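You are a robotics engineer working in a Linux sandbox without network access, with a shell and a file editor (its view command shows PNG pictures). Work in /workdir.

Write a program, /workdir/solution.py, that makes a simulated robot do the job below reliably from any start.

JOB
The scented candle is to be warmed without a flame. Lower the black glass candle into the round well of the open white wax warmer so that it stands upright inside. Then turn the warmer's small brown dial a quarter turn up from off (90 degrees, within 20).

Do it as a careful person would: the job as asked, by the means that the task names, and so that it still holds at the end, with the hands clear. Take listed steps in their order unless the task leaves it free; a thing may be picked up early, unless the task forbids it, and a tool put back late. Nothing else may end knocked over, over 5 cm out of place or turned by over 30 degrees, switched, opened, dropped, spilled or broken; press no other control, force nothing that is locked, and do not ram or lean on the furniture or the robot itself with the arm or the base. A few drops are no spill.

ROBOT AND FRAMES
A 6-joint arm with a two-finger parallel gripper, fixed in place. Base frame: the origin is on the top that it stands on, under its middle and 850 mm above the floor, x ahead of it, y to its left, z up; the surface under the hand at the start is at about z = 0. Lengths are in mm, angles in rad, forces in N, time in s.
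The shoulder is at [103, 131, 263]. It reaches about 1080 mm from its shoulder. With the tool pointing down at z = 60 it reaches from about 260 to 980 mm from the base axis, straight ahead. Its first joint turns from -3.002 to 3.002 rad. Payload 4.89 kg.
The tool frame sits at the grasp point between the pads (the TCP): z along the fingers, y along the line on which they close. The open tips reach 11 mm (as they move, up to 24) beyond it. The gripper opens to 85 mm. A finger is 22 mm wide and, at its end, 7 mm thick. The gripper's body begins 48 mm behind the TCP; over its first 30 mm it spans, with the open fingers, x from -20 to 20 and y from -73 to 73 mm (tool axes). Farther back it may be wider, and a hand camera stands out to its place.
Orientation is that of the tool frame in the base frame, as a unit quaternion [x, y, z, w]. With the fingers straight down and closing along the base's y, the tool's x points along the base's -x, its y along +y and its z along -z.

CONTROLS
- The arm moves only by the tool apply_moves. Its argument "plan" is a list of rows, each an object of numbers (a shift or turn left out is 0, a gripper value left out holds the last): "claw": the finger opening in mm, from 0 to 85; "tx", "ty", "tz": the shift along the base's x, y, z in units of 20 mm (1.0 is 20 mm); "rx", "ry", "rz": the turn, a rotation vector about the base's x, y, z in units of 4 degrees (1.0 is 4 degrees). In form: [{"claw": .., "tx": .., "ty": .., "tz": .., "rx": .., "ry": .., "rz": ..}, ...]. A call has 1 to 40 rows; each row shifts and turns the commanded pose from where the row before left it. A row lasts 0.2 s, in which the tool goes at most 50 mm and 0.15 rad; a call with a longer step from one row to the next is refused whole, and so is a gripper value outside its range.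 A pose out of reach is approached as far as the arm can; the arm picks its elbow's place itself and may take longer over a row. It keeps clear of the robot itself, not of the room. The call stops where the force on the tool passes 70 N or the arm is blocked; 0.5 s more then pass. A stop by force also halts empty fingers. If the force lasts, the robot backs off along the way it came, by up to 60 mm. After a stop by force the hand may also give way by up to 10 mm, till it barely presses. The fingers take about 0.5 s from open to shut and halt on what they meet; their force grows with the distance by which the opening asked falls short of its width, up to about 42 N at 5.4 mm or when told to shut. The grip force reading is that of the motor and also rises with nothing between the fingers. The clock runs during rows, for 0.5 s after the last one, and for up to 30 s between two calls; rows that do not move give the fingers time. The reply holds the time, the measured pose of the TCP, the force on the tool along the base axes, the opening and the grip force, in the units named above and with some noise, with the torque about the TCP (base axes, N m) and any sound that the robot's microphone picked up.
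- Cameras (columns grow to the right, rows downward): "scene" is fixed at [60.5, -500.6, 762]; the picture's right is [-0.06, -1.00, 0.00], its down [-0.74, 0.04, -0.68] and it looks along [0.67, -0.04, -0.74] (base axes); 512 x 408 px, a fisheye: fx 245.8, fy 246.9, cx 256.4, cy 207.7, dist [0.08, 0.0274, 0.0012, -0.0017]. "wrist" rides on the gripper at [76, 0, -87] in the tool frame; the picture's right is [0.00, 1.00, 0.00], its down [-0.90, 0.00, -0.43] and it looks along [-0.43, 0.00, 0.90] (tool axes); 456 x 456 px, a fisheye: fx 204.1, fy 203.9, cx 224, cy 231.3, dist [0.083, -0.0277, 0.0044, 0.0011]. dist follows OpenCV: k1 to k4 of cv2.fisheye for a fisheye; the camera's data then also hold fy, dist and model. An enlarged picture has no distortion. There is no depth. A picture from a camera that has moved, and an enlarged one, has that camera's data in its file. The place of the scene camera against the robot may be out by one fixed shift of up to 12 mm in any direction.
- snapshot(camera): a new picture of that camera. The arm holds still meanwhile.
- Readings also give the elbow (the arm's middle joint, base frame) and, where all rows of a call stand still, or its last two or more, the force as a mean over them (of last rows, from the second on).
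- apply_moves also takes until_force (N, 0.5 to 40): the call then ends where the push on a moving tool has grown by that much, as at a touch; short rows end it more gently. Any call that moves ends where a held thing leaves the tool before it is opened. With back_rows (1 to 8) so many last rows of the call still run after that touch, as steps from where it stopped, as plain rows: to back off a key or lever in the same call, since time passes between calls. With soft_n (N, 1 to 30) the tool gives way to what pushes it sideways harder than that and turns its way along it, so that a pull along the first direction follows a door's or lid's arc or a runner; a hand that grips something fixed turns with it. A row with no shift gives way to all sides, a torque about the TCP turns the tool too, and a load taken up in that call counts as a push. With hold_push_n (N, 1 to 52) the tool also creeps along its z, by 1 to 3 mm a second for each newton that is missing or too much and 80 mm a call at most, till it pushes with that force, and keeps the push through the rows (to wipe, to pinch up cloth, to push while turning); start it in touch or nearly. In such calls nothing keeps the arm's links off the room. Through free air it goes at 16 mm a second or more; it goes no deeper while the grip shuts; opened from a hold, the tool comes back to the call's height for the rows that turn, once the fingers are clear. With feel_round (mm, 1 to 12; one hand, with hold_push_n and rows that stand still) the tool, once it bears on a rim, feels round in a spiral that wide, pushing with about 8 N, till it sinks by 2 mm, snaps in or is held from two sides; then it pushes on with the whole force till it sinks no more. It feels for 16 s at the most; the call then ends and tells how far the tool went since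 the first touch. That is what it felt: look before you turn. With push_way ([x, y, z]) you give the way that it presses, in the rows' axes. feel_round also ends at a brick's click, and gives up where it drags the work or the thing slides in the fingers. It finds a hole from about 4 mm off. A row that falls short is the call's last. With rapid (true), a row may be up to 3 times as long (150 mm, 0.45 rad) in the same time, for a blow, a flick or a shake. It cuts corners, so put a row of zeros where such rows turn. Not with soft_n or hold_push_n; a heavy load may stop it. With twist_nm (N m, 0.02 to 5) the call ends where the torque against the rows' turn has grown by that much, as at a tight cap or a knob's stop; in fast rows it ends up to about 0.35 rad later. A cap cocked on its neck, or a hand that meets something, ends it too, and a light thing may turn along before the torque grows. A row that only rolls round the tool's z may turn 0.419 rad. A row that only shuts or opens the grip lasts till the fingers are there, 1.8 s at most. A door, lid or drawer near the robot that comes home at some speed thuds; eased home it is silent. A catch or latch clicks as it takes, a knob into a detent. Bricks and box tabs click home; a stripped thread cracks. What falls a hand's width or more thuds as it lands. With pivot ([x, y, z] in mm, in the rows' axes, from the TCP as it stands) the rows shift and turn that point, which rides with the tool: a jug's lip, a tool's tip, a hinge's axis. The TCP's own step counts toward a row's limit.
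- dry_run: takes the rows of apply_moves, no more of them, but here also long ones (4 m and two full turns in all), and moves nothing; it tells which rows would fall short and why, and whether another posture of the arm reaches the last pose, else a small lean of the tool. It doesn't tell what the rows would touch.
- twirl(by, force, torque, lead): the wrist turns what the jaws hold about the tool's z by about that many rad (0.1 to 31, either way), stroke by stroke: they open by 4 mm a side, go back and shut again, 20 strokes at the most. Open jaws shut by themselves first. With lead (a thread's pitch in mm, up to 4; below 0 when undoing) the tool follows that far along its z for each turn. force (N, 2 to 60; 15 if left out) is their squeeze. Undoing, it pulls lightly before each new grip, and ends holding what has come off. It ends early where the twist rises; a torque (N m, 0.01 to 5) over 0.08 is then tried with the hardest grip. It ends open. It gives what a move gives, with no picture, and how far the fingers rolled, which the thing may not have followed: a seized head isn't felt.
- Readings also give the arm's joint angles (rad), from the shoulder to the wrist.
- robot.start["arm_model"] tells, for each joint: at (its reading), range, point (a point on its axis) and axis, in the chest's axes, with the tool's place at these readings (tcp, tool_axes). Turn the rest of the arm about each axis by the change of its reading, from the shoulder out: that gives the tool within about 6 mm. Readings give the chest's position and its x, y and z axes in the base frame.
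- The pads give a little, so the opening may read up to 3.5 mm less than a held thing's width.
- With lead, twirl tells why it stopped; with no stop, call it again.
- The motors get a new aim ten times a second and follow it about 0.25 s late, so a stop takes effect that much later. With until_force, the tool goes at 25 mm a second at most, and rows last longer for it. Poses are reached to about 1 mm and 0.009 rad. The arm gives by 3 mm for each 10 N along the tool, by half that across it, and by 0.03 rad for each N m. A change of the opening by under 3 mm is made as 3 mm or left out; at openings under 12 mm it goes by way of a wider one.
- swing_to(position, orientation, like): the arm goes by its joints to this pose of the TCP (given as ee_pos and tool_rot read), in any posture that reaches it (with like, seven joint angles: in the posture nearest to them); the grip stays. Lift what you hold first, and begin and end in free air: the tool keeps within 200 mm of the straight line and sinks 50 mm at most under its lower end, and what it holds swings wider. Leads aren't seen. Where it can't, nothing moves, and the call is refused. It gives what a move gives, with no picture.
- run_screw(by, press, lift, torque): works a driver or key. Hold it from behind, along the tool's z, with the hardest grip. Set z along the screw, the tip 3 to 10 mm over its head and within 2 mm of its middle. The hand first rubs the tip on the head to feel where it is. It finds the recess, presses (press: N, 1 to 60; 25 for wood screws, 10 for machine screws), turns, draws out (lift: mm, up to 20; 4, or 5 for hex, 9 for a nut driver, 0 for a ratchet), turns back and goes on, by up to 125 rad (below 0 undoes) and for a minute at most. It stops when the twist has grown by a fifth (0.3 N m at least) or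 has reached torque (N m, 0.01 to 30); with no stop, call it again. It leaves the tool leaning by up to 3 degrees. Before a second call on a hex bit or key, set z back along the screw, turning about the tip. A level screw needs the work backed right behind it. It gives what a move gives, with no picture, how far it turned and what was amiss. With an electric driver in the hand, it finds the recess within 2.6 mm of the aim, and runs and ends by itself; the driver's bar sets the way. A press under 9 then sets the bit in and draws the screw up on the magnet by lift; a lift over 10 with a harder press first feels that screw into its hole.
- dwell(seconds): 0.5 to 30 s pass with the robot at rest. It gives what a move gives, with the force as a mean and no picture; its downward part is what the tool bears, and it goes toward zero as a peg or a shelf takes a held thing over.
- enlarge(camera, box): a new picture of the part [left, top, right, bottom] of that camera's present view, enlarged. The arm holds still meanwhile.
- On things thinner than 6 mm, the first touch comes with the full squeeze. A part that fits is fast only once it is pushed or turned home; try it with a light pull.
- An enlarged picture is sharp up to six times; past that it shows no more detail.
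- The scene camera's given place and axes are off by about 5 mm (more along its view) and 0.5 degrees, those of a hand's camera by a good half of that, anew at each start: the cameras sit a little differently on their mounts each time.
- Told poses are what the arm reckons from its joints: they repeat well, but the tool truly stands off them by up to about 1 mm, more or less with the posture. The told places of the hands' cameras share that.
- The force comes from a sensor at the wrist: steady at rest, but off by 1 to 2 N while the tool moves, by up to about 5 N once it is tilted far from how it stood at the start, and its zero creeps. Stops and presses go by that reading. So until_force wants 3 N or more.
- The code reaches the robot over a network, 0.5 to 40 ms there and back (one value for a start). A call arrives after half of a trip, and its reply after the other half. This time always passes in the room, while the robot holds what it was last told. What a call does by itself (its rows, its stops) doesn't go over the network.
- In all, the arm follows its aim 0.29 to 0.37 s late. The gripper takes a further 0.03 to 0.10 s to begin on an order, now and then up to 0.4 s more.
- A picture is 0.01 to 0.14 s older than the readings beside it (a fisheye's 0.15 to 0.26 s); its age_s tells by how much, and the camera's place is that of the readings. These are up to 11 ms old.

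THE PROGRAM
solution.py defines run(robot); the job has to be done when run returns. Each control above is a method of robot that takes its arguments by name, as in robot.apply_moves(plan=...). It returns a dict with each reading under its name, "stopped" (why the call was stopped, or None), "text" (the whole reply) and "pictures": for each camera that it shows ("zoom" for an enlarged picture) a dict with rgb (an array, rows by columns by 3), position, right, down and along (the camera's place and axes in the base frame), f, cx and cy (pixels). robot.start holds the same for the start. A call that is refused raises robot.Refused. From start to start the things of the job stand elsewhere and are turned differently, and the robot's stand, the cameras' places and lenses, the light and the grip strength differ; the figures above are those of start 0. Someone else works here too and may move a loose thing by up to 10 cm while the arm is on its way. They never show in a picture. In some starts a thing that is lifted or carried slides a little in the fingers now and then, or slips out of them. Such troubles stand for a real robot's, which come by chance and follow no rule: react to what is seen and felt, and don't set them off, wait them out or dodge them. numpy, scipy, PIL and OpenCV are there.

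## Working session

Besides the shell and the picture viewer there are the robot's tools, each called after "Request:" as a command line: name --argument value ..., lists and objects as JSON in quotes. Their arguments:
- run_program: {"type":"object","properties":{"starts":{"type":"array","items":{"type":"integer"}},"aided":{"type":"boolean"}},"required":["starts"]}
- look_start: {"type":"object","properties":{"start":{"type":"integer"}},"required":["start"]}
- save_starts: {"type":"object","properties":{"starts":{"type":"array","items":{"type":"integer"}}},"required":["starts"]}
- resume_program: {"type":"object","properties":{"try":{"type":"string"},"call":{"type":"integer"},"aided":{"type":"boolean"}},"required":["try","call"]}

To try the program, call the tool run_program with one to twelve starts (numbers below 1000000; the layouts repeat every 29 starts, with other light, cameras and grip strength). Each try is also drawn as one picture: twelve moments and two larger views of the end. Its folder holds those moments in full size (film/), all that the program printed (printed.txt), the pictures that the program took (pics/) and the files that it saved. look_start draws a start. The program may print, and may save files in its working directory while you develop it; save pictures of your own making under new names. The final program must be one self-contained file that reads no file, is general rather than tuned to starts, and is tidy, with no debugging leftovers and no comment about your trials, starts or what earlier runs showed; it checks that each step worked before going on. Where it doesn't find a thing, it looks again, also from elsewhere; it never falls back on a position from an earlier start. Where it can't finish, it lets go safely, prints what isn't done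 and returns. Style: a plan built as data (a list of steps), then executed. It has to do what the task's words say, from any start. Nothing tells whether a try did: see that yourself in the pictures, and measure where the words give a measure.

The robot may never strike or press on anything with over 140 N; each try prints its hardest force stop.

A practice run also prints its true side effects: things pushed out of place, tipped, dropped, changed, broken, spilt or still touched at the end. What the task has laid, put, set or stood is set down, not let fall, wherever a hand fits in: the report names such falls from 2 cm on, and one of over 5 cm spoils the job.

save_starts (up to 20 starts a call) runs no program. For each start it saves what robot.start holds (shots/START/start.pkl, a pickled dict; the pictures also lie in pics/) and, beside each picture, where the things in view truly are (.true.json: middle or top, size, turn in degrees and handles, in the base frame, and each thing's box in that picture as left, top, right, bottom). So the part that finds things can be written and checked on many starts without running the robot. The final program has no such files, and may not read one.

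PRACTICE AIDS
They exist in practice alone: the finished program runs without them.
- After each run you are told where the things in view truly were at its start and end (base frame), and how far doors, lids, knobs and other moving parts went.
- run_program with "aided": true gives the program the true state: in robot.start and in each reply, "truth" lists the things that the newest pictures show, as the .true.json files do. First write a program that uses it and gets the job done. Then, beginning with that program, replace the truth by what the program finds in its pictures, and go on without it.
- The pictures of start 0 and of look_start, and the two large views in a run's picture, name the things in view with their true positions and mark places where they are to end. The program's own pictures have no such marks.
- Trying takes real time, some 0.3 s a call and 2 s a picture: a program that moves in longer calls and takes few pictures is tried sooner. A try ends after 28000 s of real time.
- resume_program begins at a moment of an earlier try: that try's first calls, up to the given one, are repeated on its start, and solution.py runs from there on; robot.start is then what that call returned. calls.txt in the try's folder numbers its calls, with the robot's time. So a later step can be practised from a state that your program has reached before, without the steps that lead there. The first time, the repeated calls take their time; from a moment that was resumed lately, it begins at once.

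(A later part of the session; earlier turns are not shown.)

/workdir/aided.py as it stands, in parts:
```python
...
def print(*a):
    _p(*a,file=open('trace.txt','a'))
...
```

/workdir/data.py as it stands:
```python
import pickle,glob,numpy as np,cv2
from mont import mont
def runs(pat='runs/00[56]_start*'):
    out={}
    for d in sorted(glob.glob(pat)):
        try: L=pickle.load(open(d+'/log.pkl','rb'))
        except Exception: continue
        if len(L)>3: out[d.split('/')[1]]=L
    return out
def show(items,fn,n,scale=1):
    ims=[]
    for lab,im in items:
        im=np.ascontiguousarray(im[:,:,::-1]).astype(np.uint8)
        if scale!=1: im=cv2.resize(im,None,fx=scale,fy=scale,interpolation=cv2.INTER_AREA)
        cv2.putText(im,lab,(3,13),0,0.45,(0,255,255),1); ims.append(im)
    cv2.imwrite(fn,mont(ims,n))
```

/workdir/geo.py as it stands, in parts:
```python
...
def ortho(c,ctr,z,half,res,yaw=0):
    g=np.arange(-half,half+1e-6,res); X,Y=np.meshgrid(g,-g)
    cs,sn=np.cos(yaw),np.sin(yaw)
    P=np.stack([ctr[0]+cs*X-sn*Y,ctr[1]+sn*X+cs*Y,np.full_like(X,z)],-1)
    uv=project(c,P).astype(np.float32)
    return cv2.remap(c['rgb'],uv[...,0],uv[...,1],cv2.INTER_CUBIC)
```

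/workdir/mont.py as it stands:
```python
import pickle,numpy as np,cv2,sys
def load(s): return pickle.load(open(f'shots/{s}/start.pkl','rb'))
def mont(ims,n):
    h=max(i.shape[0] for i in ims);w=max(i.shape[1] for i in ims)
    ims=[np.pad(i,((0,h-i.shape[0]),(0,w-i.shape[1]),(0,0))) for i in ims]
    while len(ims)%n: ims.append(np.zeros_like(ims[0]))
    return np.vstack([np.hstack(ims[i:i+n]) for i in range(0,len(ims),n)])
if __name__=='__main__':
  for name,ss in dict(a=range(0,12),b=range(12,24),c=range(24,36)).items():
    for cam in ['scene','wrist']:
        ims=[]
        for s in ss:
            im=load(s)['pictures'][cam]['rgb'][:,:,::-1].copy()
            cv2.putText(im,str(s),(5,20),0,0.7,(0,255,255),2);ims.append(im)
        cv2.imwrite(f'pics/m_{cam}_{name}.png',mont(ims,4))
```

View /workdir/pics/m.png

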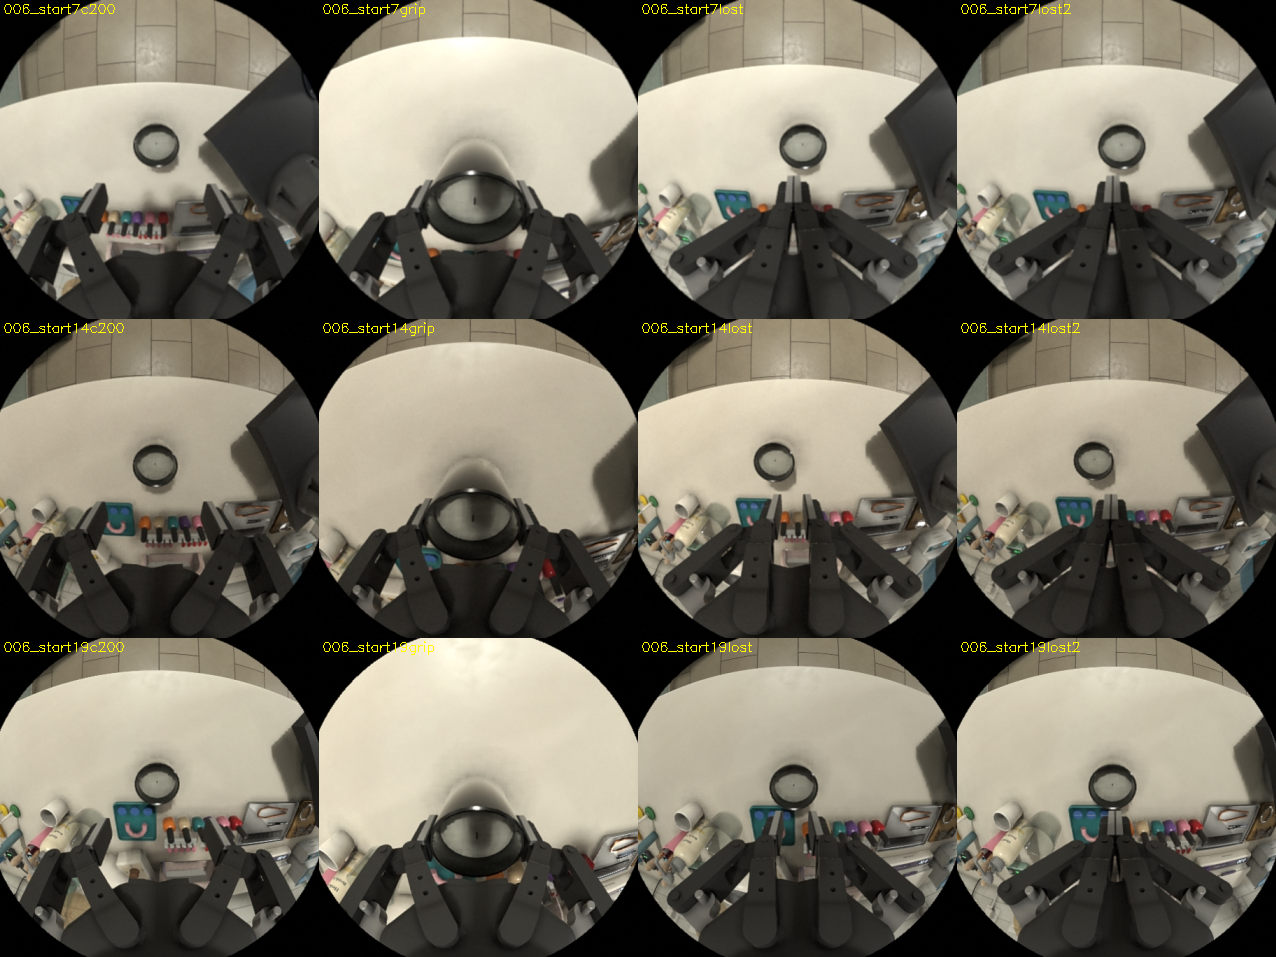

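```bash
cd /workdir; python - <<'E'
from data import *
from geo import *
R=runs()
items=[]
def avg(tag,z,half,res,off=(0,0),key='wax pot'):
    acc=[]
    for k,L in R.items():
        for e in L:
            if e['tag']==tag and 'wax pot' in e['T']:
                T=e['T'];P=np.array(T['wax pot']['top'][:2]);y=np.radians(T['wax pot']['yaw'])
                c=P+np.array([[np.cos(y),-np.sin(y)],[np.sin(y),np.cos(y)]])@off
                acc.append(ortho(e['pic'],c,z,half,res,y))
    return acc
a=avg('near',44,75,1/3,(0,-70)); items.append(('near z44 mean',np.mean(a,0)))
a=avg('near',98,75,1/3); items.append(('near z98 mean',np.mean(a,0)))
a=avg('after_zoom',72,22.5,0.1,(28,-103)); items.append(('after z72 mean',np.mean(a,0)))
show(items,'pics/m.png',3)
items=[('after',x) for x in avg('after_zoom',72,22.5,0.25,(28,-103))[:7]]+[('dial',x) for x in avg('dial_zoom',72,22.5,0.25,(28,-103))[:7]]+[('turned',x) for x in avg('turned_zoom',72,22.5,0.25,(28,-103))[:7]]+[('turned200',x) for x in avg('turned200_zoom',72,22.5,0.25,(28,-103))[:7]]
show(items,'pics/z.png',7)
E
```

```text
(no output)
```

View /workdir/pics/m.png

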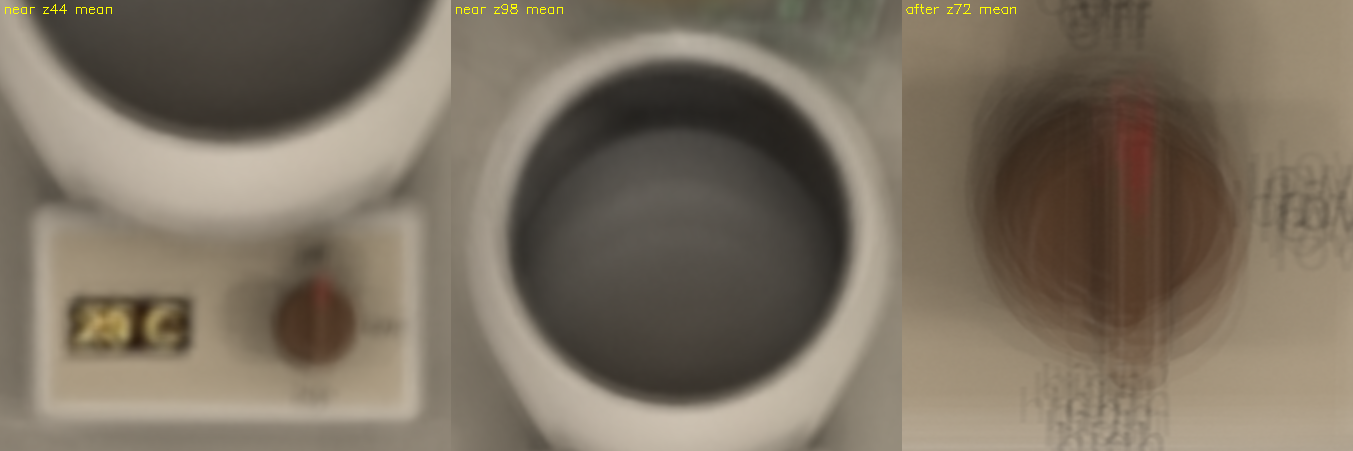

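View /workdir/pics/z.png

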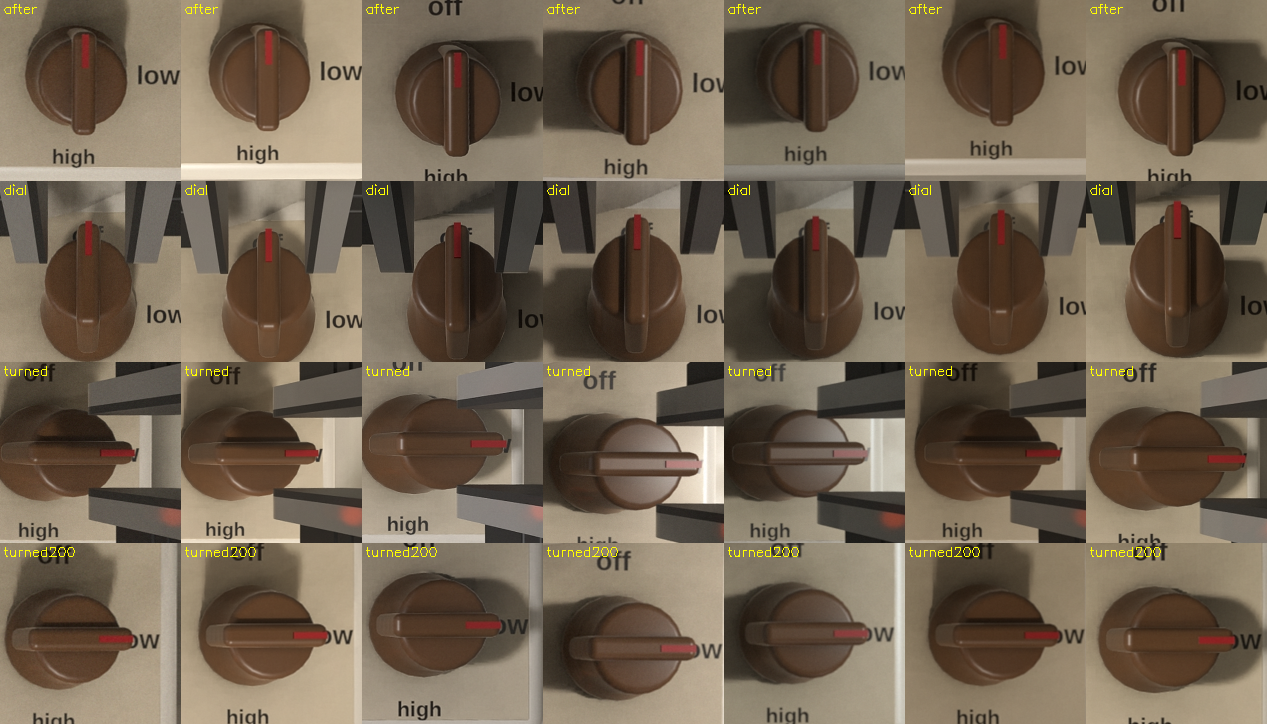

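```bash
cd /workdir; cat > part_vision.py <<'E'
"""Stand the scented candle in the wax warmer's well, then turn the dial from off to low.

Everything is found with the wrist camera: a picture is laid out flat on the level plane in which
a feature lies (the candle's rim, the well's rim, the dial's pointer) and searched there for a
shape of known size. Lengths are in mm and angles in rad, in the base frame.
"""
from collections import namedtuple

import cv2
import numpy as np
from scipy.spatial.transform import Rotation

# The things. Places on the warmer are in its own frame: origin in the well, y toward the lid.
CANDLE_RADIUS = 36.0
CANDLE_HEIGHT = 78.0
WELL_RADIUS = 57.3
WELL_RIM_Z = 98.0
WELL_FLOOR_Z = 60.0
DIAL_PLACE = np.array([28.0, -103.0])
DIAL_BODY_Z = 62.0
DIAL_TOP_Z = 72.0
RIDGE_WIDTH = 6.0
POINTER_RADIUS = 9.0
QUARTER_TURN = np.pi / 2


def unit(angle):
    return np.array([np.cos(angle), np.sin(angle)])


def bearing(vector):
    return float(np.arctan2(vector[1], vector[0]))


def wrap(angle):
    return (angle + np.pi) % (2 * np.pi) - np.pi


def turned(vector, angle):
    c, s = np.cos(angle), np.sin(angle)
    return np.array([c * vector[0] - s * vector[1], s * vector[0] + c * vector[1]])


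def distance(a, b):
    return float(np.linalg.norm(np.asarray(a)[:2] - np.asarray(b)[:2]))


class Warmer(namedtuple("Warmer", "well yaw")):
    """The middle of the warmer's well and the way its body is turned."""

    @property
    def front(self):
        return self.yaw - np.pi / 2

    @property
    def dial(self):
        return self.well + turned(DIAL_PLACE, self.yaw)


# ---------------------------------------------------------------- seeing

class View:
    """A picture with its camera; it gives log colours at points of the base frame."""

    def __init__(self, picture):
        self.camera = picture
        rgb = cv2.GaussianBlur(np.asarray(picture["rgb"], np.float32), (0, 0), 0.6)
        self.log_rgb = np.log(rgb + 6.0)

    def pixels(self, points):
        cam = self.camera
        rays = np.asarray(points, float) - cam["position"]
        x, y, z = (rays @ np.asarray(cam[axis]) for axis in ("right", "down", "along"))
        if cam.get("model") == "fisheye":
            off_axis = np.hypot(x, y) + 1e-9
            angle = np.minimum(np.arctan2(off_axis, z), 1.5)
            scale = angle * np.polyval([*cam["dist"][::-1], 1.0], angle ** 2) / off_axis
        else:
            scale = 1.0 / np.maximum(z, 1e-3)
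        return cam["cx"] + cam["f"] * x * scale, cam["cy"] + cam.get("fy", cam["f"]) * y * scale

    def colours(self, points):
        """Log colours at a 2-D array of points; NaN where the picture doesn't show them."""
        u, v = self.pixels(points)
        height, width = self.log_rgb.shape[:2]
        colours = cv2.remap(self.log_rgb, u.astype(np.float32), v.astype(np.float32), cv2.INTER_LINEAR)
        hidden = (u < 0) | (v < 0) | (u > width - 1) | (v > height - 1)
        if self.camera.get("model") == "fisheye":
            hidden |= np.hypot(u - self.camera["cx"], v - self.camera["cy"]) > 0.5 * width
        colours[hidden] = np.nan
        return colours


def grid(centre, reach, step):
    """The [x, y] of a square grid; rows run along y and columns along x."""
    count = int(round(reach / step))
    ticks = step * np.arange(-count, count + 1)
    return np.stack(np.meshgrid(centre[0] + ticks, centre[1] + ticks), axis=-1)


def at_height(places, z):
    return np.concatenate([places, np.full(places.shape[:-1] + (1,), float(z))], axis=-1)


def circle(radius, count):
    return radius * unit(np.arange(count) * 2 * np.pi / count).T


def shifted(plane, offsets, step):
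    """A stack of copies of a map, each giving the value that lies at an offset from a cell."""
    size = plane.shape[1::-1]
    return np.stack([cv2.warpAffine(plane, np.float32([[1, 0, -dx / step], [0, 1, -dy / step]]), size,
                                    borderMode=cv2.BORDER_REPLICATE) for dx, dy in offsets])


def evidence(contrast, full):
    """A contrast as a vote between 0 and 1; what is hidden gives none."""
    return np.clip(np.nan_to_num(contrast) / full, 0.0, 1.0)


def best_cell(scores):
    return np.unravel_index(np.argmax(scores), scores.shape)


def fit_rim(view, centre, z, radius, reach=8.0):
    """Where a level circle, dark inside and light outside, fits best; and how much of it is seen."""
    spokes = circle(1.0, 72)
    for step in (1.0, 0.25):
        places = grid(centre, reach, step).reshape(-1, 1, 2)
        outside, inside = (view.colours(at_height(places + (radius + gap) * spokes, z)).mean(axis=-1)
                           for gap in (1.2, -1.2))
        rise = np.maximum(np.nan_to_num(outside - inside), 0.0)
        best = np.argmax(np.sqrt(rise).sum(axis=1))
        centre, reach = places[best, 0], step
    return centre, float(evidence(rise[best], 0.25).mean())


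def see_candle(view, around, reach, base_z=0.0):
    """The middle of an upright candle, known by its black rim round pale wax, or None."""
    step, rim_z = 2.0, base_z + CANDLE_HEIGHT
    places = grid(around, reach + CANDLE_RADIUS + 8, step)
    grey = view.colours(at_height(places, rim_z)).mean(axis=-1)
    rim = shifted(grey, circle(CANDLE_RADIUS - 2.5, 24), step)
    wax = shifted(grey, circle(7.0, 8), step).mean(axis=0)
    outside = shifted(grey, circle(CANDLE_RADIUS + 6, 24), step)
    scores = evidence(wax - rim, 0.7).mean(axis=0) ** 2 * evidence(outside - rim, 0.7).mean(axis=0)
    scores[np.linalg.norm(places - around, axis=-1) > reach] = 0.0
    cell = best_cell(scores)
    centre, support = fit_rim(view, places[cell], rim_z, CANDLE_RADIUS)
    return centre, scores[cell], support


def see_warmer(view, around, reach):
    """The warmer, known by its dark well in a white rim with a brown dial beside it, or None."""
    step, dial_distance = 2.0, np.linalg.norm(DIAL_PLACE)
    places = grid(around, reach + dial_distance + 24, step)
    grey = view.colours(at_height(places, WELL_RIM_Z)).mean(axis=-1)
    rise = shifted(grey, circle(WELL_RADIUS + 3.5, 32), step) - shifted(grey, circle(WELL_RADIUS - 3.5, 32), step)
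    rim = evidence(rise, 0.5).mean(axis=0)
    rim[np.linalg.norm(places - around, axis=-1) > reach] = 0.0

    colours = view.colours(at_height(places, DIAL_BODY_Z))
    dial = np.ones_like(rim)
    for plane, full in ((colours[..., 0] - colours[..., 2], 0.35), (-colours[..., 1], 0.9)):
        knob = shifted(plane, circle(6.0, 8), step).mean(axis=0)
        dial *= evidence(knob - shifted(plane, circle(19.0, 16), step), full).mean(axis=0)

    scores = rim * np.sqrt(shifted(dial, circle(dial_distance, 120), step))
    spoke, *cell = best_cell(scores)
    cell = tuple(cell)
    well, support = fit_rim(view, places[cell], WELL_RIM_Z, WELL_RADIUS)
    guess = places[cell] + circle(dial_distance, 120)[spoke]
    weights = dial ** 3 * (np.linalg.norm(places - guess, axis=-1) < 12)+1e-12
    knob = np.tensordot(weights, places, 2) / weights.sum()
    return Warmer(well, wrap(bearing(knob - well) - bearing(DIAL_PLACE))), scores[spoke][cell], rim[cell], support


def see_pointer(view, dial):
    """The middle of the dial's red pointer and the way it points, or None."""
    step = 0.25
    places = grid(dial, 28.0, step)
    red, green, blue = np.moveaxis(view.colours(at_height(places, DIAL_TOP_Z)), -1, 0)
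    redness = np.nan_to_num(red + blue - 2 * green)
    patch = grid((0.0, 0.0), 6.0, step)
    best = (0.0, None, None)
    for angle in np.radians(np.arange(0, 360, 2)):
        along, across = np.abs(patch @ unit(angle)), np.abs(patch @ unit(angle + np.pi / 2))
        length = np.clip((4.3 - along) / step, 0, 1)
        bar = length * np.clip((1.1 - across) / step, 0, 1)
        flanks = length * np.clip((0.9 - np.abs(across - 2.1)) / step, 0, 1)
        scores = cv2.filter2D(redness, -1, (bar / bar.sum() - flanks / flanks.sum()).astype(np.float32))
        scores[np.linalg.norm(places - dial - POINTER_RADIUS * unit(angle), axis=-1) > 8.0] = 0.0
        cell = best_cell(scores)
        if scores[cell] > best[0]:
            best = (scores[cell], places[cell], angle)
    return best


def open_side(view, candle):
    """The way from the candle that leads away from the things standing near it."""
    step = 2.0
    places = grid(candle, 150.0, step)
    colours = cv2.GaussianBlur(view.colours(at_height(places, 0.0)), (0, 0), 0.7)
    edges = np.hypot(*np.gradient(colours, axis=(0, 1))).max(axis=-1)
    offsets = places - candle
    span = np.linalg.norm(offsets, axis=-1)
    clutter = evidence(edges - 0.06, 0.08) * ((span > 65) & (span < 150))
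    return -np.tensordot(clutter / np.maximum(span, 1) ** 2, offsets, 2)
E
cat > ev.py <<'E'
from data import *
from part_vision import *
import collections,time
R=runs()
res=collections.defaultdict(list)
np.set_printoptions(precision=2,suppress=True,linewidth=200)
t0=time.time()
for k,L in R.items():
    TT={}
    for e in L[::-1]: TT.update(e['T'])
    for e in L:
        T={**TT,**e['T']};v=View(e['pic']);tag=e['tag'];C=np.array(T['scented candle']['centre']);P=np.array(T['wax pot']['top'])[:2];yaw=np.radians(T['wax pot']['yaw'])
        ee=np.array(e['arm']['ee_pos'])[:2]
        if tag in('L2','L1','c260','c200','c100','c200b','c62','lost2'):
            c,s,sp=see_candle(v,ee,350 if tag[0]=='L' else 130); res['C '+tag].append((distance(c,C),s,sp))
        if tag=='after':
            c,s,sp=see_candle(v,ee,25,60); res['C '+tag].append((distance(c,C),s,sp))
        if tag in('L1','L2','W','near','Wc','nearc','over','over155','after'):
            w,s,r,sp=see_warmer(v,ee,350 if tag[0] in 'LW' else 160); res['W '+tag].append((distance(w.well,P),s,r,sp,np.degrees(wrap(w.yaw-yaw))))
        if tag.endswith('zoom') and tag!='dgrip_zoom':
            D=np.array(T['wax warmer dial']['centre'])[:2]
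            s,p,a=see_pointer(v,D); ta=yaw+np.pi/2-np.radians(T['wax warmer dial']['now'])
            res['D '+tag].append((s,np.degrees(wrap(a-ta)),(p-D)@unit(ta),(p-D)@unit(ta+np.pi/2)))
        if tag=='c260':
            o=open_side(v,C[:2]); res['open'].append((np.degrees(bearing(o))%360,np.linalg.norm(o),C[:2].sum()/1.414))
for k,v in res.items():
    v=np.array(v)
    if k in('C L2','C L1','open','W L1','W L2','W nearc','W Wc'): print(k);print(v.T)
    else: print(k,len(v),'min',v.min(0),'med',np.median(v,0),'max',v.max(0))
print(time.time()-t0)
E
python ev.py
```

```text
C L2
[[ 4.31  9.26  3.93  3.4   5.04 25.7   5.95  0.49  5.17  7.    4.17  4.65  3.31  4.7   2.18  2.8   2.35]
 [ 0.83  0.65  0.82  0.83  0.65  0.28  0.84  0.88  0.8   0.78  0.93  0.82  0.91  0.66  0.78  0.8   0.75]
 [ 0.89  0.79  0.91  0.99  0.82  0.44  0.98  0.95  1.    0.91  1.    0.88  0.98  0.83  0.97  0.92  0.86]]
W L2
[[ 396.    369.35    5.24    8.52  438.9     5.73    1.79  412.06  404.72  433.08  478.68  438.37    3.61  481.02  459.42  418.03  461.65]
 [   0.31    0.35    0.49    0.56    0.3     0.41    0.33    0.3     0.36    0.31    0.39    0.32    0.5     0.28    0.31    0.32    0.38]
 [   0.44    0.43    0.76    0.82    0.43    0.61    0.62    0.42    0.42    0.44    0.48    0.4     0.83    0.45    0.44    0.42    0.54]
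 [   0.35    0.35    0.7     0.77    0.36    0.55    0.65    0.34    0.38    0.35    0.44    0.37    0.77    0.36    0.39    0.36    0.49]
 [  10.27   14.01    3.05   -1.67 -145.28   -0.2   -30.33 -168.44   37.07 -165.45 -153.14 -169.18   -4.66  113.31   73.58   27.8   134.97]]
C L1
[[ 28.36   8.08   3.17   2.17 532.34 461.84 432.73   4.34 535.28 522.95 368.26 644.34  12.04 526.72   2.66 616.48   2.28]
 [  0.21   0.74   0.94   0.86   0.15   0.13   0.15   0.77   0.26   0.16   0.21   0.19   0.23   0.18   0.95   0.16   0.74]
 [  0.41   0.83   1.     0.98   0.27   0.24   0.3    0.94   0.41   0.28   0.39   0.36   0.45   0.4    1.     0.35   0.89]]
W L1
[[  3.15   4.7    2.33   3.37   3.22   3.39   5.93   6.66   3.56   6.21   1.95   2.38   4.8    2.73   0.88   4.18   1.88]
 [  0.85   0.85   0.92   0.75   0.81   0.83   0.87   0.85   0.8    0.82   0.54   0.86   0.8    0.67   0.81   0.84   0.67]
 [  0.96   0.99   1.     1.     0.98   0.96   0.99   1.     1.     1.     0.66   1.     0.91   0.83   0.93   0.99   0.76]
 [  0.97   0.93   0.99   1.     1.     0.95   0.99   0.98   1.     0.98   0.65   1.     0.88   0.75   0.94   0.97   0.76]
 [-29.31  -0.18 -33.9    3.87   0.89   0.3   -0.49   0.22 -33.58   1.18   2.11   1.01   1.06  -1.53 -29.42  -0.68  -0.87]]
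W W 17 min [  1.3    0.55   0.71   0.69 -31.89] med [ 4.11  0.73  0.86  0.83 -0.4 ] max [8.12 0.83 1.   0.99 0.97]
W near 17 min [  0.84   0.82   0.94   0.88 -31.23] med [  2.82   0.93   1.     0.98 -28.56] max [ 6.    0.99  1.    1.   -0.2 ]
C c260 17 min [0.85 0.74 0.84] med [2.52 0.9  0.94] max [4.66 0.99 1.  ]
open
[[213.14 234.93 222.46 245.33 240.94 263.73 213.56 212.79 231.11  63.73 318.49 324.61 227.16 168.22 239.05 312.48 227.95]
 [  9.14   5.92  13.8   10.82   7.2    5.33   2.59  13.24   1.18   0.78   0.31   2.49   8.71   0.4   12.06   3.52  18.01]
 [ 76.38  72.14  83.45  92.64  74.96 -93.35  26.87  78.5   -7.78 -33.24 -14.85 -69.31  45.26 -87.69  82.04 -26.87 106.79]]
C c200 17 min [0.4  0.56 0.68] med [2.28 0.8  0.91] max [3.77 0.99 0.96]
C c100 27 min [0.71 0.14 0.33] med [2.93 0.79 0.71] max [49.49  1.    1.  ]
C c62 17 min [0.32 0.33 0.28] med [3.87 0.56 0.71] max [44.18  0.81  0.86]
W Wc
[[175.46 413.22   3.87   2.52   1.87 397.56   5.54   6.35   4.04   5.7  208.06 174.42 401.28 205.09]
 [  0.31   0.3    0.68   0.66   0.62   0.27   0.56   0.47   0.58   0.37   0.36   0.29   0.29   0.4 ]
 [  0.33   0.4    0.79   0.9    0.92   0.36   0.85   0.61   0.8    0.55   0.51   0.35   0.38   0.43]
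 [  0.3    0.33   0.83   0.92   0.92   0.3    0.89   0.59   0.81   0.55   0.44   0.33   0.33   0.36]
 [ 53.71 102.9  -32.11  -0.1    1.58 116.87 -31.58 -26.08 -25.1    1.6  -62.27  60.77 108.66 114.12]]
W nearc
[[   7.56    6.71  194.04    7.78    9.6     4.52  193.48  195.64    5.74  198.4     9.58   10.06    8.38   12.39]
 [   0.34    0.33    0.35    0.29    0.32    0.34    0.43    0.34    0.35    0.29    0.38    0.36    0.33    0.4 ]
 [   0.38    0.44    0.42    0.32    0.38    0.36    0.45    0.38    0.36    0.34    0.4     0.45    0.35    0.51]
 [   0.37    0.38    0.31    0.29    0.37    0.32    0.38    0.34    0.26    0.29    0.41    0.42    0.37    0.43]
 [   0.98    1.19 -158.8    -6.56   -3.17  -25.89 -157.83 -139.85  -26.23 -129.22  -30.16    0.26  -29.31    0.66]]
W over 14 min [  1.03   0.52   0.58   0.55 -30.77] med [  2.59   0.71   0.75   0.71 -28.24] max [ 4.54  0.83  0.84  0.81 -1.27]
W over155 14 min [  1.12   0.53   0.55   0.52 -30.52] med [  2.86   0.61   0.65   0.6  -28.38] max [ 4.11  0.68  0.69  0.68 -1.2 ]
C after 14 min [1.37 0.51 0.53] med [2.52 0.61 0.65] max [6.06 0.71 0.82]
W after 14 min [  0.61   0.72   0.79   0.69 -30.71] med [  2.74   0.88   0.92   0.77 -28.48] max [ 4.52  0.96  1.    0.85 -1.06]
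D after_zoom 14 min [ 0.83 -1.    2.9  -2.3 ] med [ 0.89  0.5   8.18 -0.32] max [ 1.05  1.   11.84  2.05]
D dial_zoom 14 min [ 0.9  -1.    4.99 -1.94] med [ 1.02  0.5   8.56 -0.31] max [ 1.25  1.   12.74  2.01]
D turned_zoom 14 min [ 0.21 -1.4   5.54 -2.03] med [ 0.91 -0.55  9.4  -0.57] max [ 1.08  1.   12.89  1.88]
D turned200_zoom 14 min [ 0.56 -1.4   6.56 -2.91] med [ 0.95  0.65  9.56 -0.36] max [ 1.07  1.4  12.2   1.84]
C c200b 10 min [0.67 0.58 0.79] med [2.19 0.81 0.93] max [3.47 1.   1.  ]
C lost2 3 min [1.63 0.8  0.83] med [2.02 0.83 0.93] max [2.24 0.91 0.95]
82.77160453796387
```

```bash
cd /workdir; python - <<'E'
from data import *
from part_vision import *
R=runs();items=[]
for k,L in R.items():
    for i,e in enumerate(L):
        if e['tag'] in('c100','c62','L2'):
            v=View(e['pic']);C=np.array(e['T']['scented candle']['centre']);ee=np.array(e['arm']['ee_pos'])[:2]
            c,s,sp=see_candle(v,ee,130 if e['tag']!='L2' else 350)
            if s<0.5 or sp<0.55 or distance(c,C)>8:
                im=e['pic']['rgb'].copy()
                for cc,col in((c,(0,255,0)),(C[:2],(255,0,0))):
                    u,w=v.pixels(at_height(cc+circle(36,24),78))
                    for a,b in zip(u,w): cv2.circle(im,(int(a),int(b)),1,col,-1)
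                items.append((f"{k[4:]} {e['tag']} d{distance(c,C):.0f} s{s:.2f} sp{sp:.2f} off{distance(ee,C):.0f}",im[90:370,60:400] if e['tag']!='L2' else im[60:340,116:456]))
print(len(items));show(items[:15],'pics/m.png',5)
E
```

```text
19
```

View /workdir/pics/m.png

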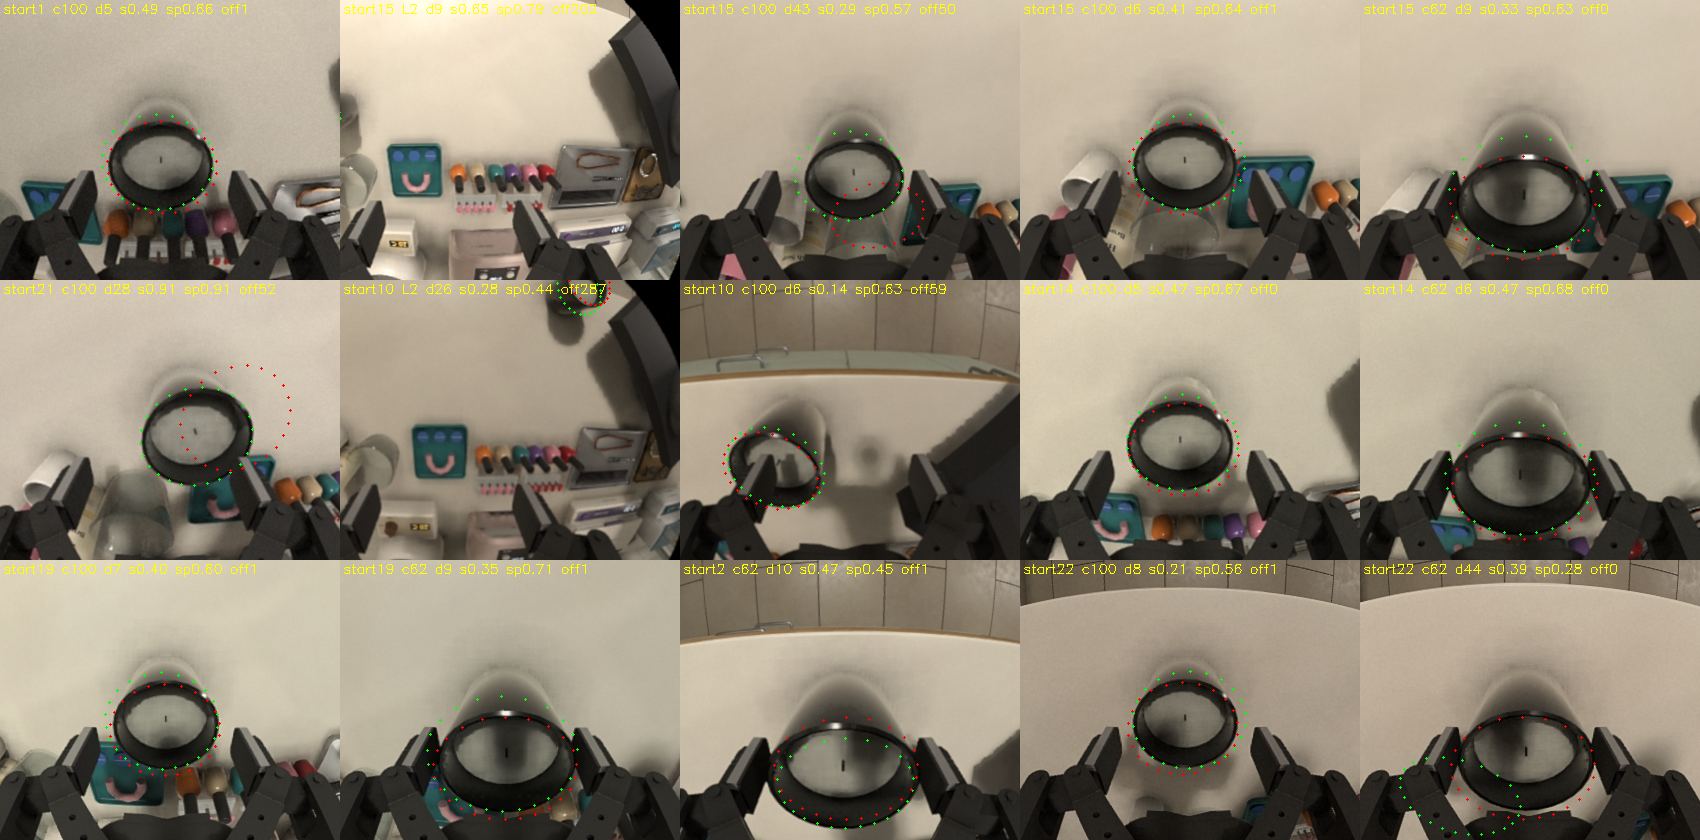

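```bash
cd /workdir; python - <<'E'
s=open('part_vision.py').read()
a=s.index('def fit_rim');b=s.index('def see_pointer')
s=s[:a]+'''def fit_rim(view, centre, z, radius):
    """The middle [x, y, z] of the level circle, dark inside and light outside, that fits best."""
    spokes = circle(1.0, 72)
    seen_radius = radius
    for step, cells in ((1.0, 7), (0.25, 4)):
        places = grid(centre, cells * step, step).reshape(-1, 1, 2)
        fits = []
        for trial in seen_radius + step * np.arange(-4, 5):
            outside, inside = (view.colours(at_height(places + (trial + gap) * spokes, z)).mean(axis=-1)
                               for gap in (1.0, -1.0))
            votes = np.sqrt(np.maximum(np.nan_to_num(outside - inside), 0.0)).sum(axis=1)
            fits.append((votes.max(), trial, places[votes.argmax(), 0]))
        _, seen_radius, centre = max(fits, key=lambda fit: fit[0])
    eye = np.asarray(view.camera["position"])
    return eye + (np.append(centre, z) - eye) * radius / seen_radius


def see_candle(view, around, reach, foot_z=0.0):
    """The middle of an upright candle's rim, known as a black ring round pale wax, or None."""
    step, rim_z = 2.0, foot_z + CANDLE_HEIGHT
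    places = grid(around, reach + CANDLE_RADIUS + 10, step)
    grey = view.colours(at_height(places, rim_z)).mean(axis=-1)
    rim = np.min([shifted(grey, circle(CANDLE_RADIUS - inset, 24), step) for inset in (0.0, 2.0, 4.0)], axis=0)
    wax = np.sort(shifted(grey, circle(11.0, 8), step), axis=0)[3]
    outside = shifted(grey, circle(CANDLE_RADIUS + 6, 24), step)
    scores = evidence(wax - rim, 0.8).mean(axis=0) ** 3 * evidence(outside - rim, 0.8).mean(axis=0)
    scores[np.linalg.norm(places - around, axis=-1) > reach] = 0.0
    cell = best_cell(scores)
    sec=scores[np.linalg.norm(places-places[cell],axis=-1)>40].max()
    return fit_rim(view, places[cell], rim_z, CANDLE_RADIUS), scores[cell], sec


def spot(plane, full, step):
    """How clearly a map stands out, all round, in a patch of the dial's size."""
    middle = shifted(plane, circle(6.0, 8), step).mean(axis=0)
    return evidence(middle - shifted(plane, circle(19.0, 16), step), full).mean(axis=0)


def see_warmer(view, around, reach):
    """The warmer, known by its dark well in a white rim, its brown dial and its display, or None."""
    step = 2.0
    places = grid(around, reach + np.linalg.norm(DIAL_PLACE) + 24, step)
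    grey = view.colours(at_height(places, WELL_RIM_Z)).mean(axis=-1)
    outside, inside = (shifted(grey, circle(WELL_RADIUS + gap, 32), step) for gap in (3.5, -3.5))
    rim = evidence(outside - inside, 0.5).mean(axis=0)
    rim[np.linalg.norm(places - around, axis=-1) > reach] = 0.0

    red, green, _ = np.moveaxis(view.colours(at_height(places, DIAL_BODY_Z)), -1, 0)
    dial = np.sqrt(spot(red - green, 0.25, step) * spot(-green, 0.8, step))
    display = spot(-view.colours(at_height(places, PANEL_Z))[..., 2], 0.7, step)

    yaws = np.radians(np.arange(0, 360, 3))
    scores = rim * shifted(dial, [turned(DIAL_PLACE, yaw) for yaw in yaws], step)
    scores *= 0.6 + 0.4 * shifted(display, [turned(DISPLAY_PLACE, yaw) for yaw in yaws], step)
    turn, row, column = best_cell(scores)
    sec=scores[:,np.linalg.norm(places-places[row,column],axis=-1)>40].max()
    rough = Warmer(places[row, column], yaws[turn])
    weights = dial ** 4 * (np.linalg.norm(places - rough.dial, axis=-1) < 12)+1e-12
    knob = np.tensordot(weights, places, 2) / weights.sum()
    well = fit_rim(view, rough.well, WELL_RIM_Z, WELL_RADIUS)
    return Warmer(well[:2], wrap(bearing(knob - rough.well) - bearing(DIAL_PLACE))), scores[turn,row,column], sec, well[2]


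'''+s[b:]
s=s.replace("DIAL_BODY_Z =","DISPLAY_PLACE = np.array([-32.0, -103.0])\nPANEL_Z = 44.0\nDIAL_BODY_Z =")
open('part_vision.py','w').write(s)
e=open('ev.py').read()
e=e.replace("res['C '+tag].append((distance(c,C),s,sp))","res['C '+tag].append((distance(c,C),s,sp,c[2]))").replace("if tag.endswith('zoom') and","if 0 and").replace("if tag=='c260':","if 0:").replace("'W nearc','W Wc')","'W nearc','W Wc','C c100','C c62')").replace("precision=2","precision=2").replace("'C L2','C L1'","'C L1'").replace("'W L1',","").replace("'W nearc','W Wc'","'W Wc'")
open('ev.py','w').write(e)
E
python ev.py
```

```text
C L2 17 min [ 0.17  0.24  0.1  44.32] med [ 3.85  0.8   0.14 70.33] max [ 6.92  0.96  0.18 79.86]
W L2
[[ 395.88  369.83  400.44   17.35  439.02   15.93    9.3     4.18  405.64  434.51  475.78   34.97    9.33  481.12  459.26  416.94  464.44]
 [   0.3     0.29    0.31    0.54    0.24    0.31    0.27    0.26    0.3     0.25    0.3     0.28    0.41    0.24    0.25    0.23    0.33]
 [   0.22    0.23    0.3     0.23    0.23    0.21    0.21    0.24    0.22    0.21    0.29    0.27    0.3     0.22    0.24    0.23    0.28]
 [  98.     96.91   95.81   92.46   95.81   90.14   90.17   91.32  101.21   88.97   85.44   81.8    90.17   93.59  104.34   96.91   92.46]
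 [  10.34   14.42   39.57   -2.09 -145.78   -0.13   -6.64    0.69   38.88 -166.44 -146.2    -1.15   -4.91  115.6    74.65   75.45  136.66]]
C L1
[[  6.12   3.     4.25   1.32 282.23 400.95 236.83   3.57 518.04 277.95 269.37 373.18  10.52 300.59   1.51 349.54   3.8 ]
 [  0.17   0.84   0.95   0.82   0.13   0.15   0.18   0.85   0.17   0.16   0.19   0.16   0.19   0.16   0.91   0.14   0.84]
 [  0.13   0.14   0.16   0.16   0.12   0.09   0.1    0.16   0.15   0.12   0.15   0.14   0.18   0.11   0.13   0.11   0.19]
 [ 42.09  64.26  76.12  74.21 110.87 110.78 109.46  66.32 106.42 106.38 110.83 110.79  39.66 106.38  70.31 109.43  72.28]]
W L1 17 min [ 0.98  0.52  0.18 88.98 -2.21] med [ 2.58  0.71  0.24 92.46  0.07] max [  6.8    0.82   0.31 102.27   2.64]
W W 17 min [ 1.01  0.52  0.17 87.83 -4.03] med [ 2.35  0.59  0.25 93.58 -0.78] max [  6.7    0.71   0.29 105.38   2.09]
W near 17 min [  0.57   0.71   0.14  89.67 -30.75] med [ 2.66  0.84  0.21 94.38  0.1 ] max [  5.31   0.91   0.27 102.34   1.92]
C c260 17 min [ 0.33  0.81  0.   64.22] med [ 2.17  0.9   0.05 68.36] max [ 4.95  0.99  0.13 78.  ]
C c200 17 min [ 0.34  0.77  0.02 64.11] med [ 2.47  0.92  0.08 70.5 ] max [ 5.83  1.    0.25 80.88]
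C c100
[[ 3.08 33.89  2.89  0.25  0.96 28.16  3.16  4.66  3.62 13.41  4.06  3.41  0.36  2.52  2.21  1.49 49.49  1.53  2.65  1.83  1.9   3.41  0.92  1.45 17.13  2.05  1.06]
 [ 0.88  0.8   0.91  0.99  0.99  0.92  0.92  0.84  0.94  0.23  0.86  0.97  0.84  1.    1.    0.86  1.    1.    1.    0.96  1.    0.65  0.78  0.96  0.22  1.    0.96]
 [ 0.33  0.14  0.2   0.23  0.23  0.1   0.13  0.3   0.28  0.07  0.11  0.25  0.2   0.18  0.15  0.15  0.18  0.34  0.14  0.16  0.31  0.07  0.11  0.23  0.17  0.19  0.23]
 [70.67 68.08 68.94 78.75 77.24 75.69 77.24 72.41 71.56 68.15 71.62 71.56 69.87 83.75 83.78 68.13 78.   77.24 81.66 74.09 74.08 74.08 74.87 74.89 73.27 76.46 76.46]]
C c62
[[ 0.98  1.88  1.8   2.59  3.53  2.83  2.71  0.87  2.33 42.67  3.2   2.66  1.44  2.5   0.18  1.53  0.63]
 [ 0.32  0.3   0.72  0.51  0.43  0.57  0.52  0.4   0.51  0.43  0.71  0.63  0.6   0.79  0.72  0.64  0.7 ]
 [ 0.14  0.28  0.35  0.3   0.32  0.32  0.35  0.16  0.2   0.36  0.29  0.19  0.31  0.33  0.32  0.35  0.23]
 [73.24 70.96 78.98 79.92 73.78 74.38 74.37 71.52 84.75 78.97 80.86 83.04 75.44 75.46 76.99 78.   77.  ]]
W Wc
[[419.51 419.87   4.16   2.28   1.11 414.04   3.77   1.44   2.45   6.88 394.72 169.68 422.73 197.2 ]
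 [  0.23   0.28   0.44   0.61   0.52   0.25   0.51   0.44   0.54   0.35   0.25   0.2    0.26   0.31]
 [  0.2    0.22   0.19   0.22   0.2    0.21   0.19   0.17   0.17   0.15   0.24   0.2    0.21   0.24]
 [ 88.98  92.47  95.81  98.    94.71  79.29 102.26  91.29 102.28 108.4   74.2   86.66  74.3   86.68]
 [101.52 104.44  -4.09  -0.15   0.11 114.06   2.6   -0.36  -0.01   1.58 102.65  60.38 114.08 110.89]]
W nearc 14 min [ 3.29  0.21  0.14 82.73 -5.7 ] med [  7.94   0.29   0.22 102.79   2.12] max [ 13.59   0.34   0.29 109.01   4.01]
W over 14 min [ 0.84  0.47  0.16 89.37 -2.74] med [ 2.68  0.64  0.2  94.65 -0.11] max [  5.12   0.73   0.28 103.61   3.37]
W over155 14 min [  0.72   0.47   0.18  90.03 -29.1 ] med [ 2.22  0.55  0.22 96.41  0.55] max [  4.26   0.6    0.25 103.43   3.78]
C after 14 min [  1.22   0.61   0.   124.4 ] med [  3.76   0.7    0.   132.07] max [  6.76   0.8    0.   142.04]
W after 14 min [ 0.29  0.63  0.17 89.35 -2.54] med [ 2.56  0.75  0.21 98.81 -0.6 ] max [  4.5    0.87   0.32 112.5    3.64]
C c200b 10 min [ 0.68  0.76  0.03 67.26] med [ 3.09  0.85  0.1  74.3 ] max [ 5.59  0.96  0.23 80.87]
C lost2 3 min [ 0.14  0.89  0.1  68.1 ] med [ 0.83  0.92  0.13 69.51] max [ 3.69  0.98  0.22 73.69]
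56.56599831581116
```

```bash
cd /workdir; python - <<'E'
from data import *
from part_vision import *
np.set_printoptions(precision=2,suppress=True,linewidth=200)
R=runs();items=[]
rows=[]
for k,L in R.items():
    for e in L:
        if e['tag'] in('L1','W','near','over','over155','after'):
            T=e['T']
            if 'wax pot' not in T: continue
            v=View(e['pic']);P=np.array(T['wax pot']['top'])[:2];yaw=np.radians(T['wax pot']['yaw'])
            r=[]
            for pl,z in((DIAL_PLACE,62),(DISPLAY_PLACE,44)):
                places=grid(P+turned(pl,yaw),30,2.)
                c=v.colours(at_height(places,z)); red,green,blue=np.moveaxis(c,-1,0)
                m=np.linalg.norm(places-places[15,15],axis=-1)<7
                for plane in(red-green,-green,-blue,red+blue-2*green):
                    d=shifted(plane,circle(6.,8),2.).mean(0)-np.median(shifted(plane,circle(19.,16),2.),0)
                    r.append(np.nanmax(d[m]))
            rows.append(r)
rows=np.array(rows)
print('dial RG,-G,-B,mag | disp');print(np.percentile(rows,[0,5,50,95,100],axis=0))
E
```

```text
dial RG,-G,-B,mag | disp
[[ 0.22  0.69  0.83  0.06  0.04  0.32  0.71 -0.3 ]
 [ 0.24  0.72  0.89  0.07  0.05  0.44  0.79 -0.22]
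 [ 0.27  0.84  0.99  0.14  0.24  0.85  1.27 -0.08]
 [ 0.29  1.03  1.17  0.19  0.38  1.28  1.74  0.04]
 [ 0.3   1.14  1.33  0.21  0.5   1.47  1.81  0.18]]
```

```bash
cd /workdir; python - <<'E'
s=open('part_vision.py').read()
a=s.index('def spot');b=s.index('def see_pointer')
s=s[:a]+'''def panel_yaw(view, well):
    """Which way round a well the beige panel lies, with its brown dial and dark display; and how surely."""
    yaws = np.radians(np.arange(360))

    def colours(places, z):
        around = np.stack([turned(place, yaws).T for place in places], axis=1)
        return view.colours(at_height(well[:2] + around, z + well[2] - WELL_RIM_Z))

    panel = colours(PANEL_PLACES, PANEL_Z)
    dial = colours(DIAL_PLACE + circle(8.0, 12), DIAL_BODY_Z)
    display = colours(DISPLAY_PLACE + grid((0, 0), 1, 0.5).reshape(-1, 2) * (17, 7), PANEL_Z)
    rim = np.nan_to_num(colours([(WELL_RADIUS + 4, 0)], WELL_RIM_Z))[:, 0]
    white = rim[rim.sum(axis=1) >= np.median(rim.sum(axis=1))].mean(axis=0)
    plain = np.sort(panel, axis=1)[:, [len(PANEL_PLACES) // 2]]
    cues = (evidence((panel - white) @ (1, 0, -1), 0.08),
            evidence((plain - dial) @ (0, 1, 0), 0.6) * evidence((dial - plain) @ (1, -1, 0), 0.2),
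            evidence((plain - display) @ (0, 0, 1), 0.4))
    scores = np.prod([cue.mean(axis=1) for cue in cues], axis=0)
    near = np.abs(wrap(yaws - yaws[scores.argmax()])) < 0.2
    return bearing(unit(yaws) @ (near * scores ** 2)), scores.max(), scores[np.abs(wrap(yaws - yaws[scores.argmax()])) > 0.3].max()


def see_warmer(view, around, reach):
    """The warmer, known by its dark well in a white rim with the panel beside it, or None."""
    step = 2.0
    places = grid(around, reach + WELL_RADIUS + 6, step)
    grey = view.colours(at_height(places, WELL_RIM_Z)).mean(axis=-1)
    outside, inside = (shifted(grey, circle(WELL_RADIUS + gap, 32), step) for gap in (3.5, -3.5))
    rims = evidence(outside - inside, 0.5).mean(axis=0)
    rims[np.linalg.norm(places - around, axis=-1) > reach] = 0.0
    out=[]
    for _ in range(4):
        cell = best_cell(rims)
        well = fit_rim(view, places[cell], WELL_RIM_Z, WELL_RADIUS)
        yaw, panel, sec = panel_yaw(view, well)
        out.append((rims[cell]*panel,Warmer(well[:2], yaw),rims[cell],panel,sec,well[2]))
        rims[np.linalg.norm(places - places[cell], axis=-1) < 30] = 0.0
    return sorted(out,key=lambda o:-o[0])


'''+s[b:]
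s=s.replace("PANEL_Z =","PANEL_PLACES = np.array([(-50, -84), (-50, -121), (-25, -121), (0, -121), (0, -103), (0, -86), (50, -121), (50, -84)])\nPANEL_Z =")
s=s.replace("""            outside, inside = (view.colours(at_height(places + (trial + gap) * spokes, z)).mean(axis=-1)
                               for gap in (1.0, -1.0))
            votes = np.sqrt(np.maximum(np.nan_to_num(outside - inside), 0.0)).sum(axis=1)""","""            outside, inside = (view.colours(at_height(places + (trial + gap) * spokes, z)).mean(axis=-1)
                               for gap in (1.0, -1.0))
            votes = np.sqrt(np.maximum(np.nan_to_num(np.exp(outside) - np.exp(inside)), 0.0)).sum(axis=1)""")
open('part_vision.py','w').write(s)
e=open('ev.py').read()
e=e.replace("w,s,r,sp=see_warmer(v,ee,350 if tag[0] in 'LW' else 160); res['W '+tag].append((distance(w.well,P),s,r,sp,np.degrees(wrap(w.yaw-yaw))))",
"""o=see_warmer(v,ee,350 if tag[0] in 'LW' else 160)
            for _,w,r,p,sec,z in o:
                if distance(w.well,P)<15: res['W '+tag].append((distance(w.well,P),r,p,sec,z,np.degrees(wrap(w.yaw-yaw))))
                elif distance(w.well,P)>30: res['W false'].append((r,p,r*p))""")
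e=e.replace("if k in(","if 0 and k in(")
open('ev.py','w').write(e)
E
python ev.py | sort
```

```text
28.784671783447266
C L1 17 min [ 0.7   0.13  0.09 46.8 ] med [237.35   0.18   0.14 100.29] max [533.02   0.95   0.19 110.91]
C L2 17 min [ 0.39  0.24  0.1  53.51] med [ 3.44  0.8   0.14 74.22] max [ 5.22  0.96  0.18 83.49]
C after 14 min [  1.27   0.61   0.   126.84] med [  3.06   0.7    0.   134.27] max [  6.76   0.8    0.   145.85]
C c100 27 min [ 0.26  0.22  0.07 68.94] med [ 2.64  0.94  0.18 75.69] max [50.35  1.    0.34 91.28]
C c200 17 min [ 0.6   0.77  0.02 68.93] med [ 2.86  0.92  0.08 73.56] max [ 5.03  1.    0.25 83.68]
C c200b 10 min [ 0.15  0.76  0.03 68.87] med [ 2.61  0.85  0.1  76.54] max [ 3.81  0.96  0.23 83.65]
C c260 17 min [ 0.18  0.81  0.   68.3 ] med [ 2.51  0.9   0.05 74.22] max [ 4.99  0.99  0.13 83.49]
C c62 17 min [ 0.23  0.3   0.14 70.96] med [ 2.35  0.57  0.31 77.5 ] max [42.16  0.79  0.36 85.55]
C lost2 3 min [ 0.97  0.89  0.1  71.03] med [ 1.85  0.92  0.13 72.98] max [ 3.07  0.98  0.22 76.58]
W L1 17 min [ 0.12  0.67  0.77  0.01 92.45 -1.87] med [ 3.61  0.99  0.9   0.05 96.91 -0.75] max [  5.23   1.     1.     0.14 106.4    1.94]
W L2 8 min [   2.58    0.44    0.01    0.01   85.47 -151.46] med [ 5.49  0.73  0.42  0.03 94.7  -0.45] max [ 12.98   0.83   0.86   0.1  101.21   4.83]
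W W 17 min [ 1.26  0.71  0.73  0.01 91.31 -2.51] med [ 3.94  0.87  0.83  0.04 96.91 -0.88] max [  6.99   1.     0.97   0.31 107.41   0.7 ]
W Wc 7 min [ 1.52  0.56  0.83  0.02 92.43 -2.08] med [  3.89   0.83   0.93   0.08 101.21  -1.01] max [  5.27   0.92   0.97   0.26 106.39   0.57]
W after 14 min [  2.43   0.79   0.26   0.03 101.25  -3.16] med [  5.19   0.92   0.63   0.08 110.36  -0.56] max [  8.33   1.     0.86   0.32 113.2    1.72]
W false 424 min [0.29 0.   0.  ] med [0.43 0.06 0.03] max [0.69 0.92 0.41]
W near 17 min [ 0.27  0.97  0.76  0.03 90.63 -1.58] med [ 2.67  1.    0.88  0.06 97.11 -0.55] max [  6.15   1.     0.98   0.51 104.03   0.15]
W nearc 11 min [  2.39   0.39   0.11   0.03  78.38 -25.03] med [ 4.66  0.47  0.55  0.05 78.53 -0.51] max [ 13.81   0.58   0.68   0.31 112.09   1.04]
W over 14 min [ 0.94  0.63  0.6   0.03 91.16 -3.32] med [  3.25   0.79   0.82   0.08 101.25   0.03] max [  7.38   0.86   0.93   0.4  111.1    1.26]
W over155 14 min [ 3.01  0.57  0.28  0.04 98.   -3.37] med [  5.05   0.68   0.63   0.15 106.3   -1.  ] max [  8.39   0.74   0.75   0.42 109.58   2.17]
```

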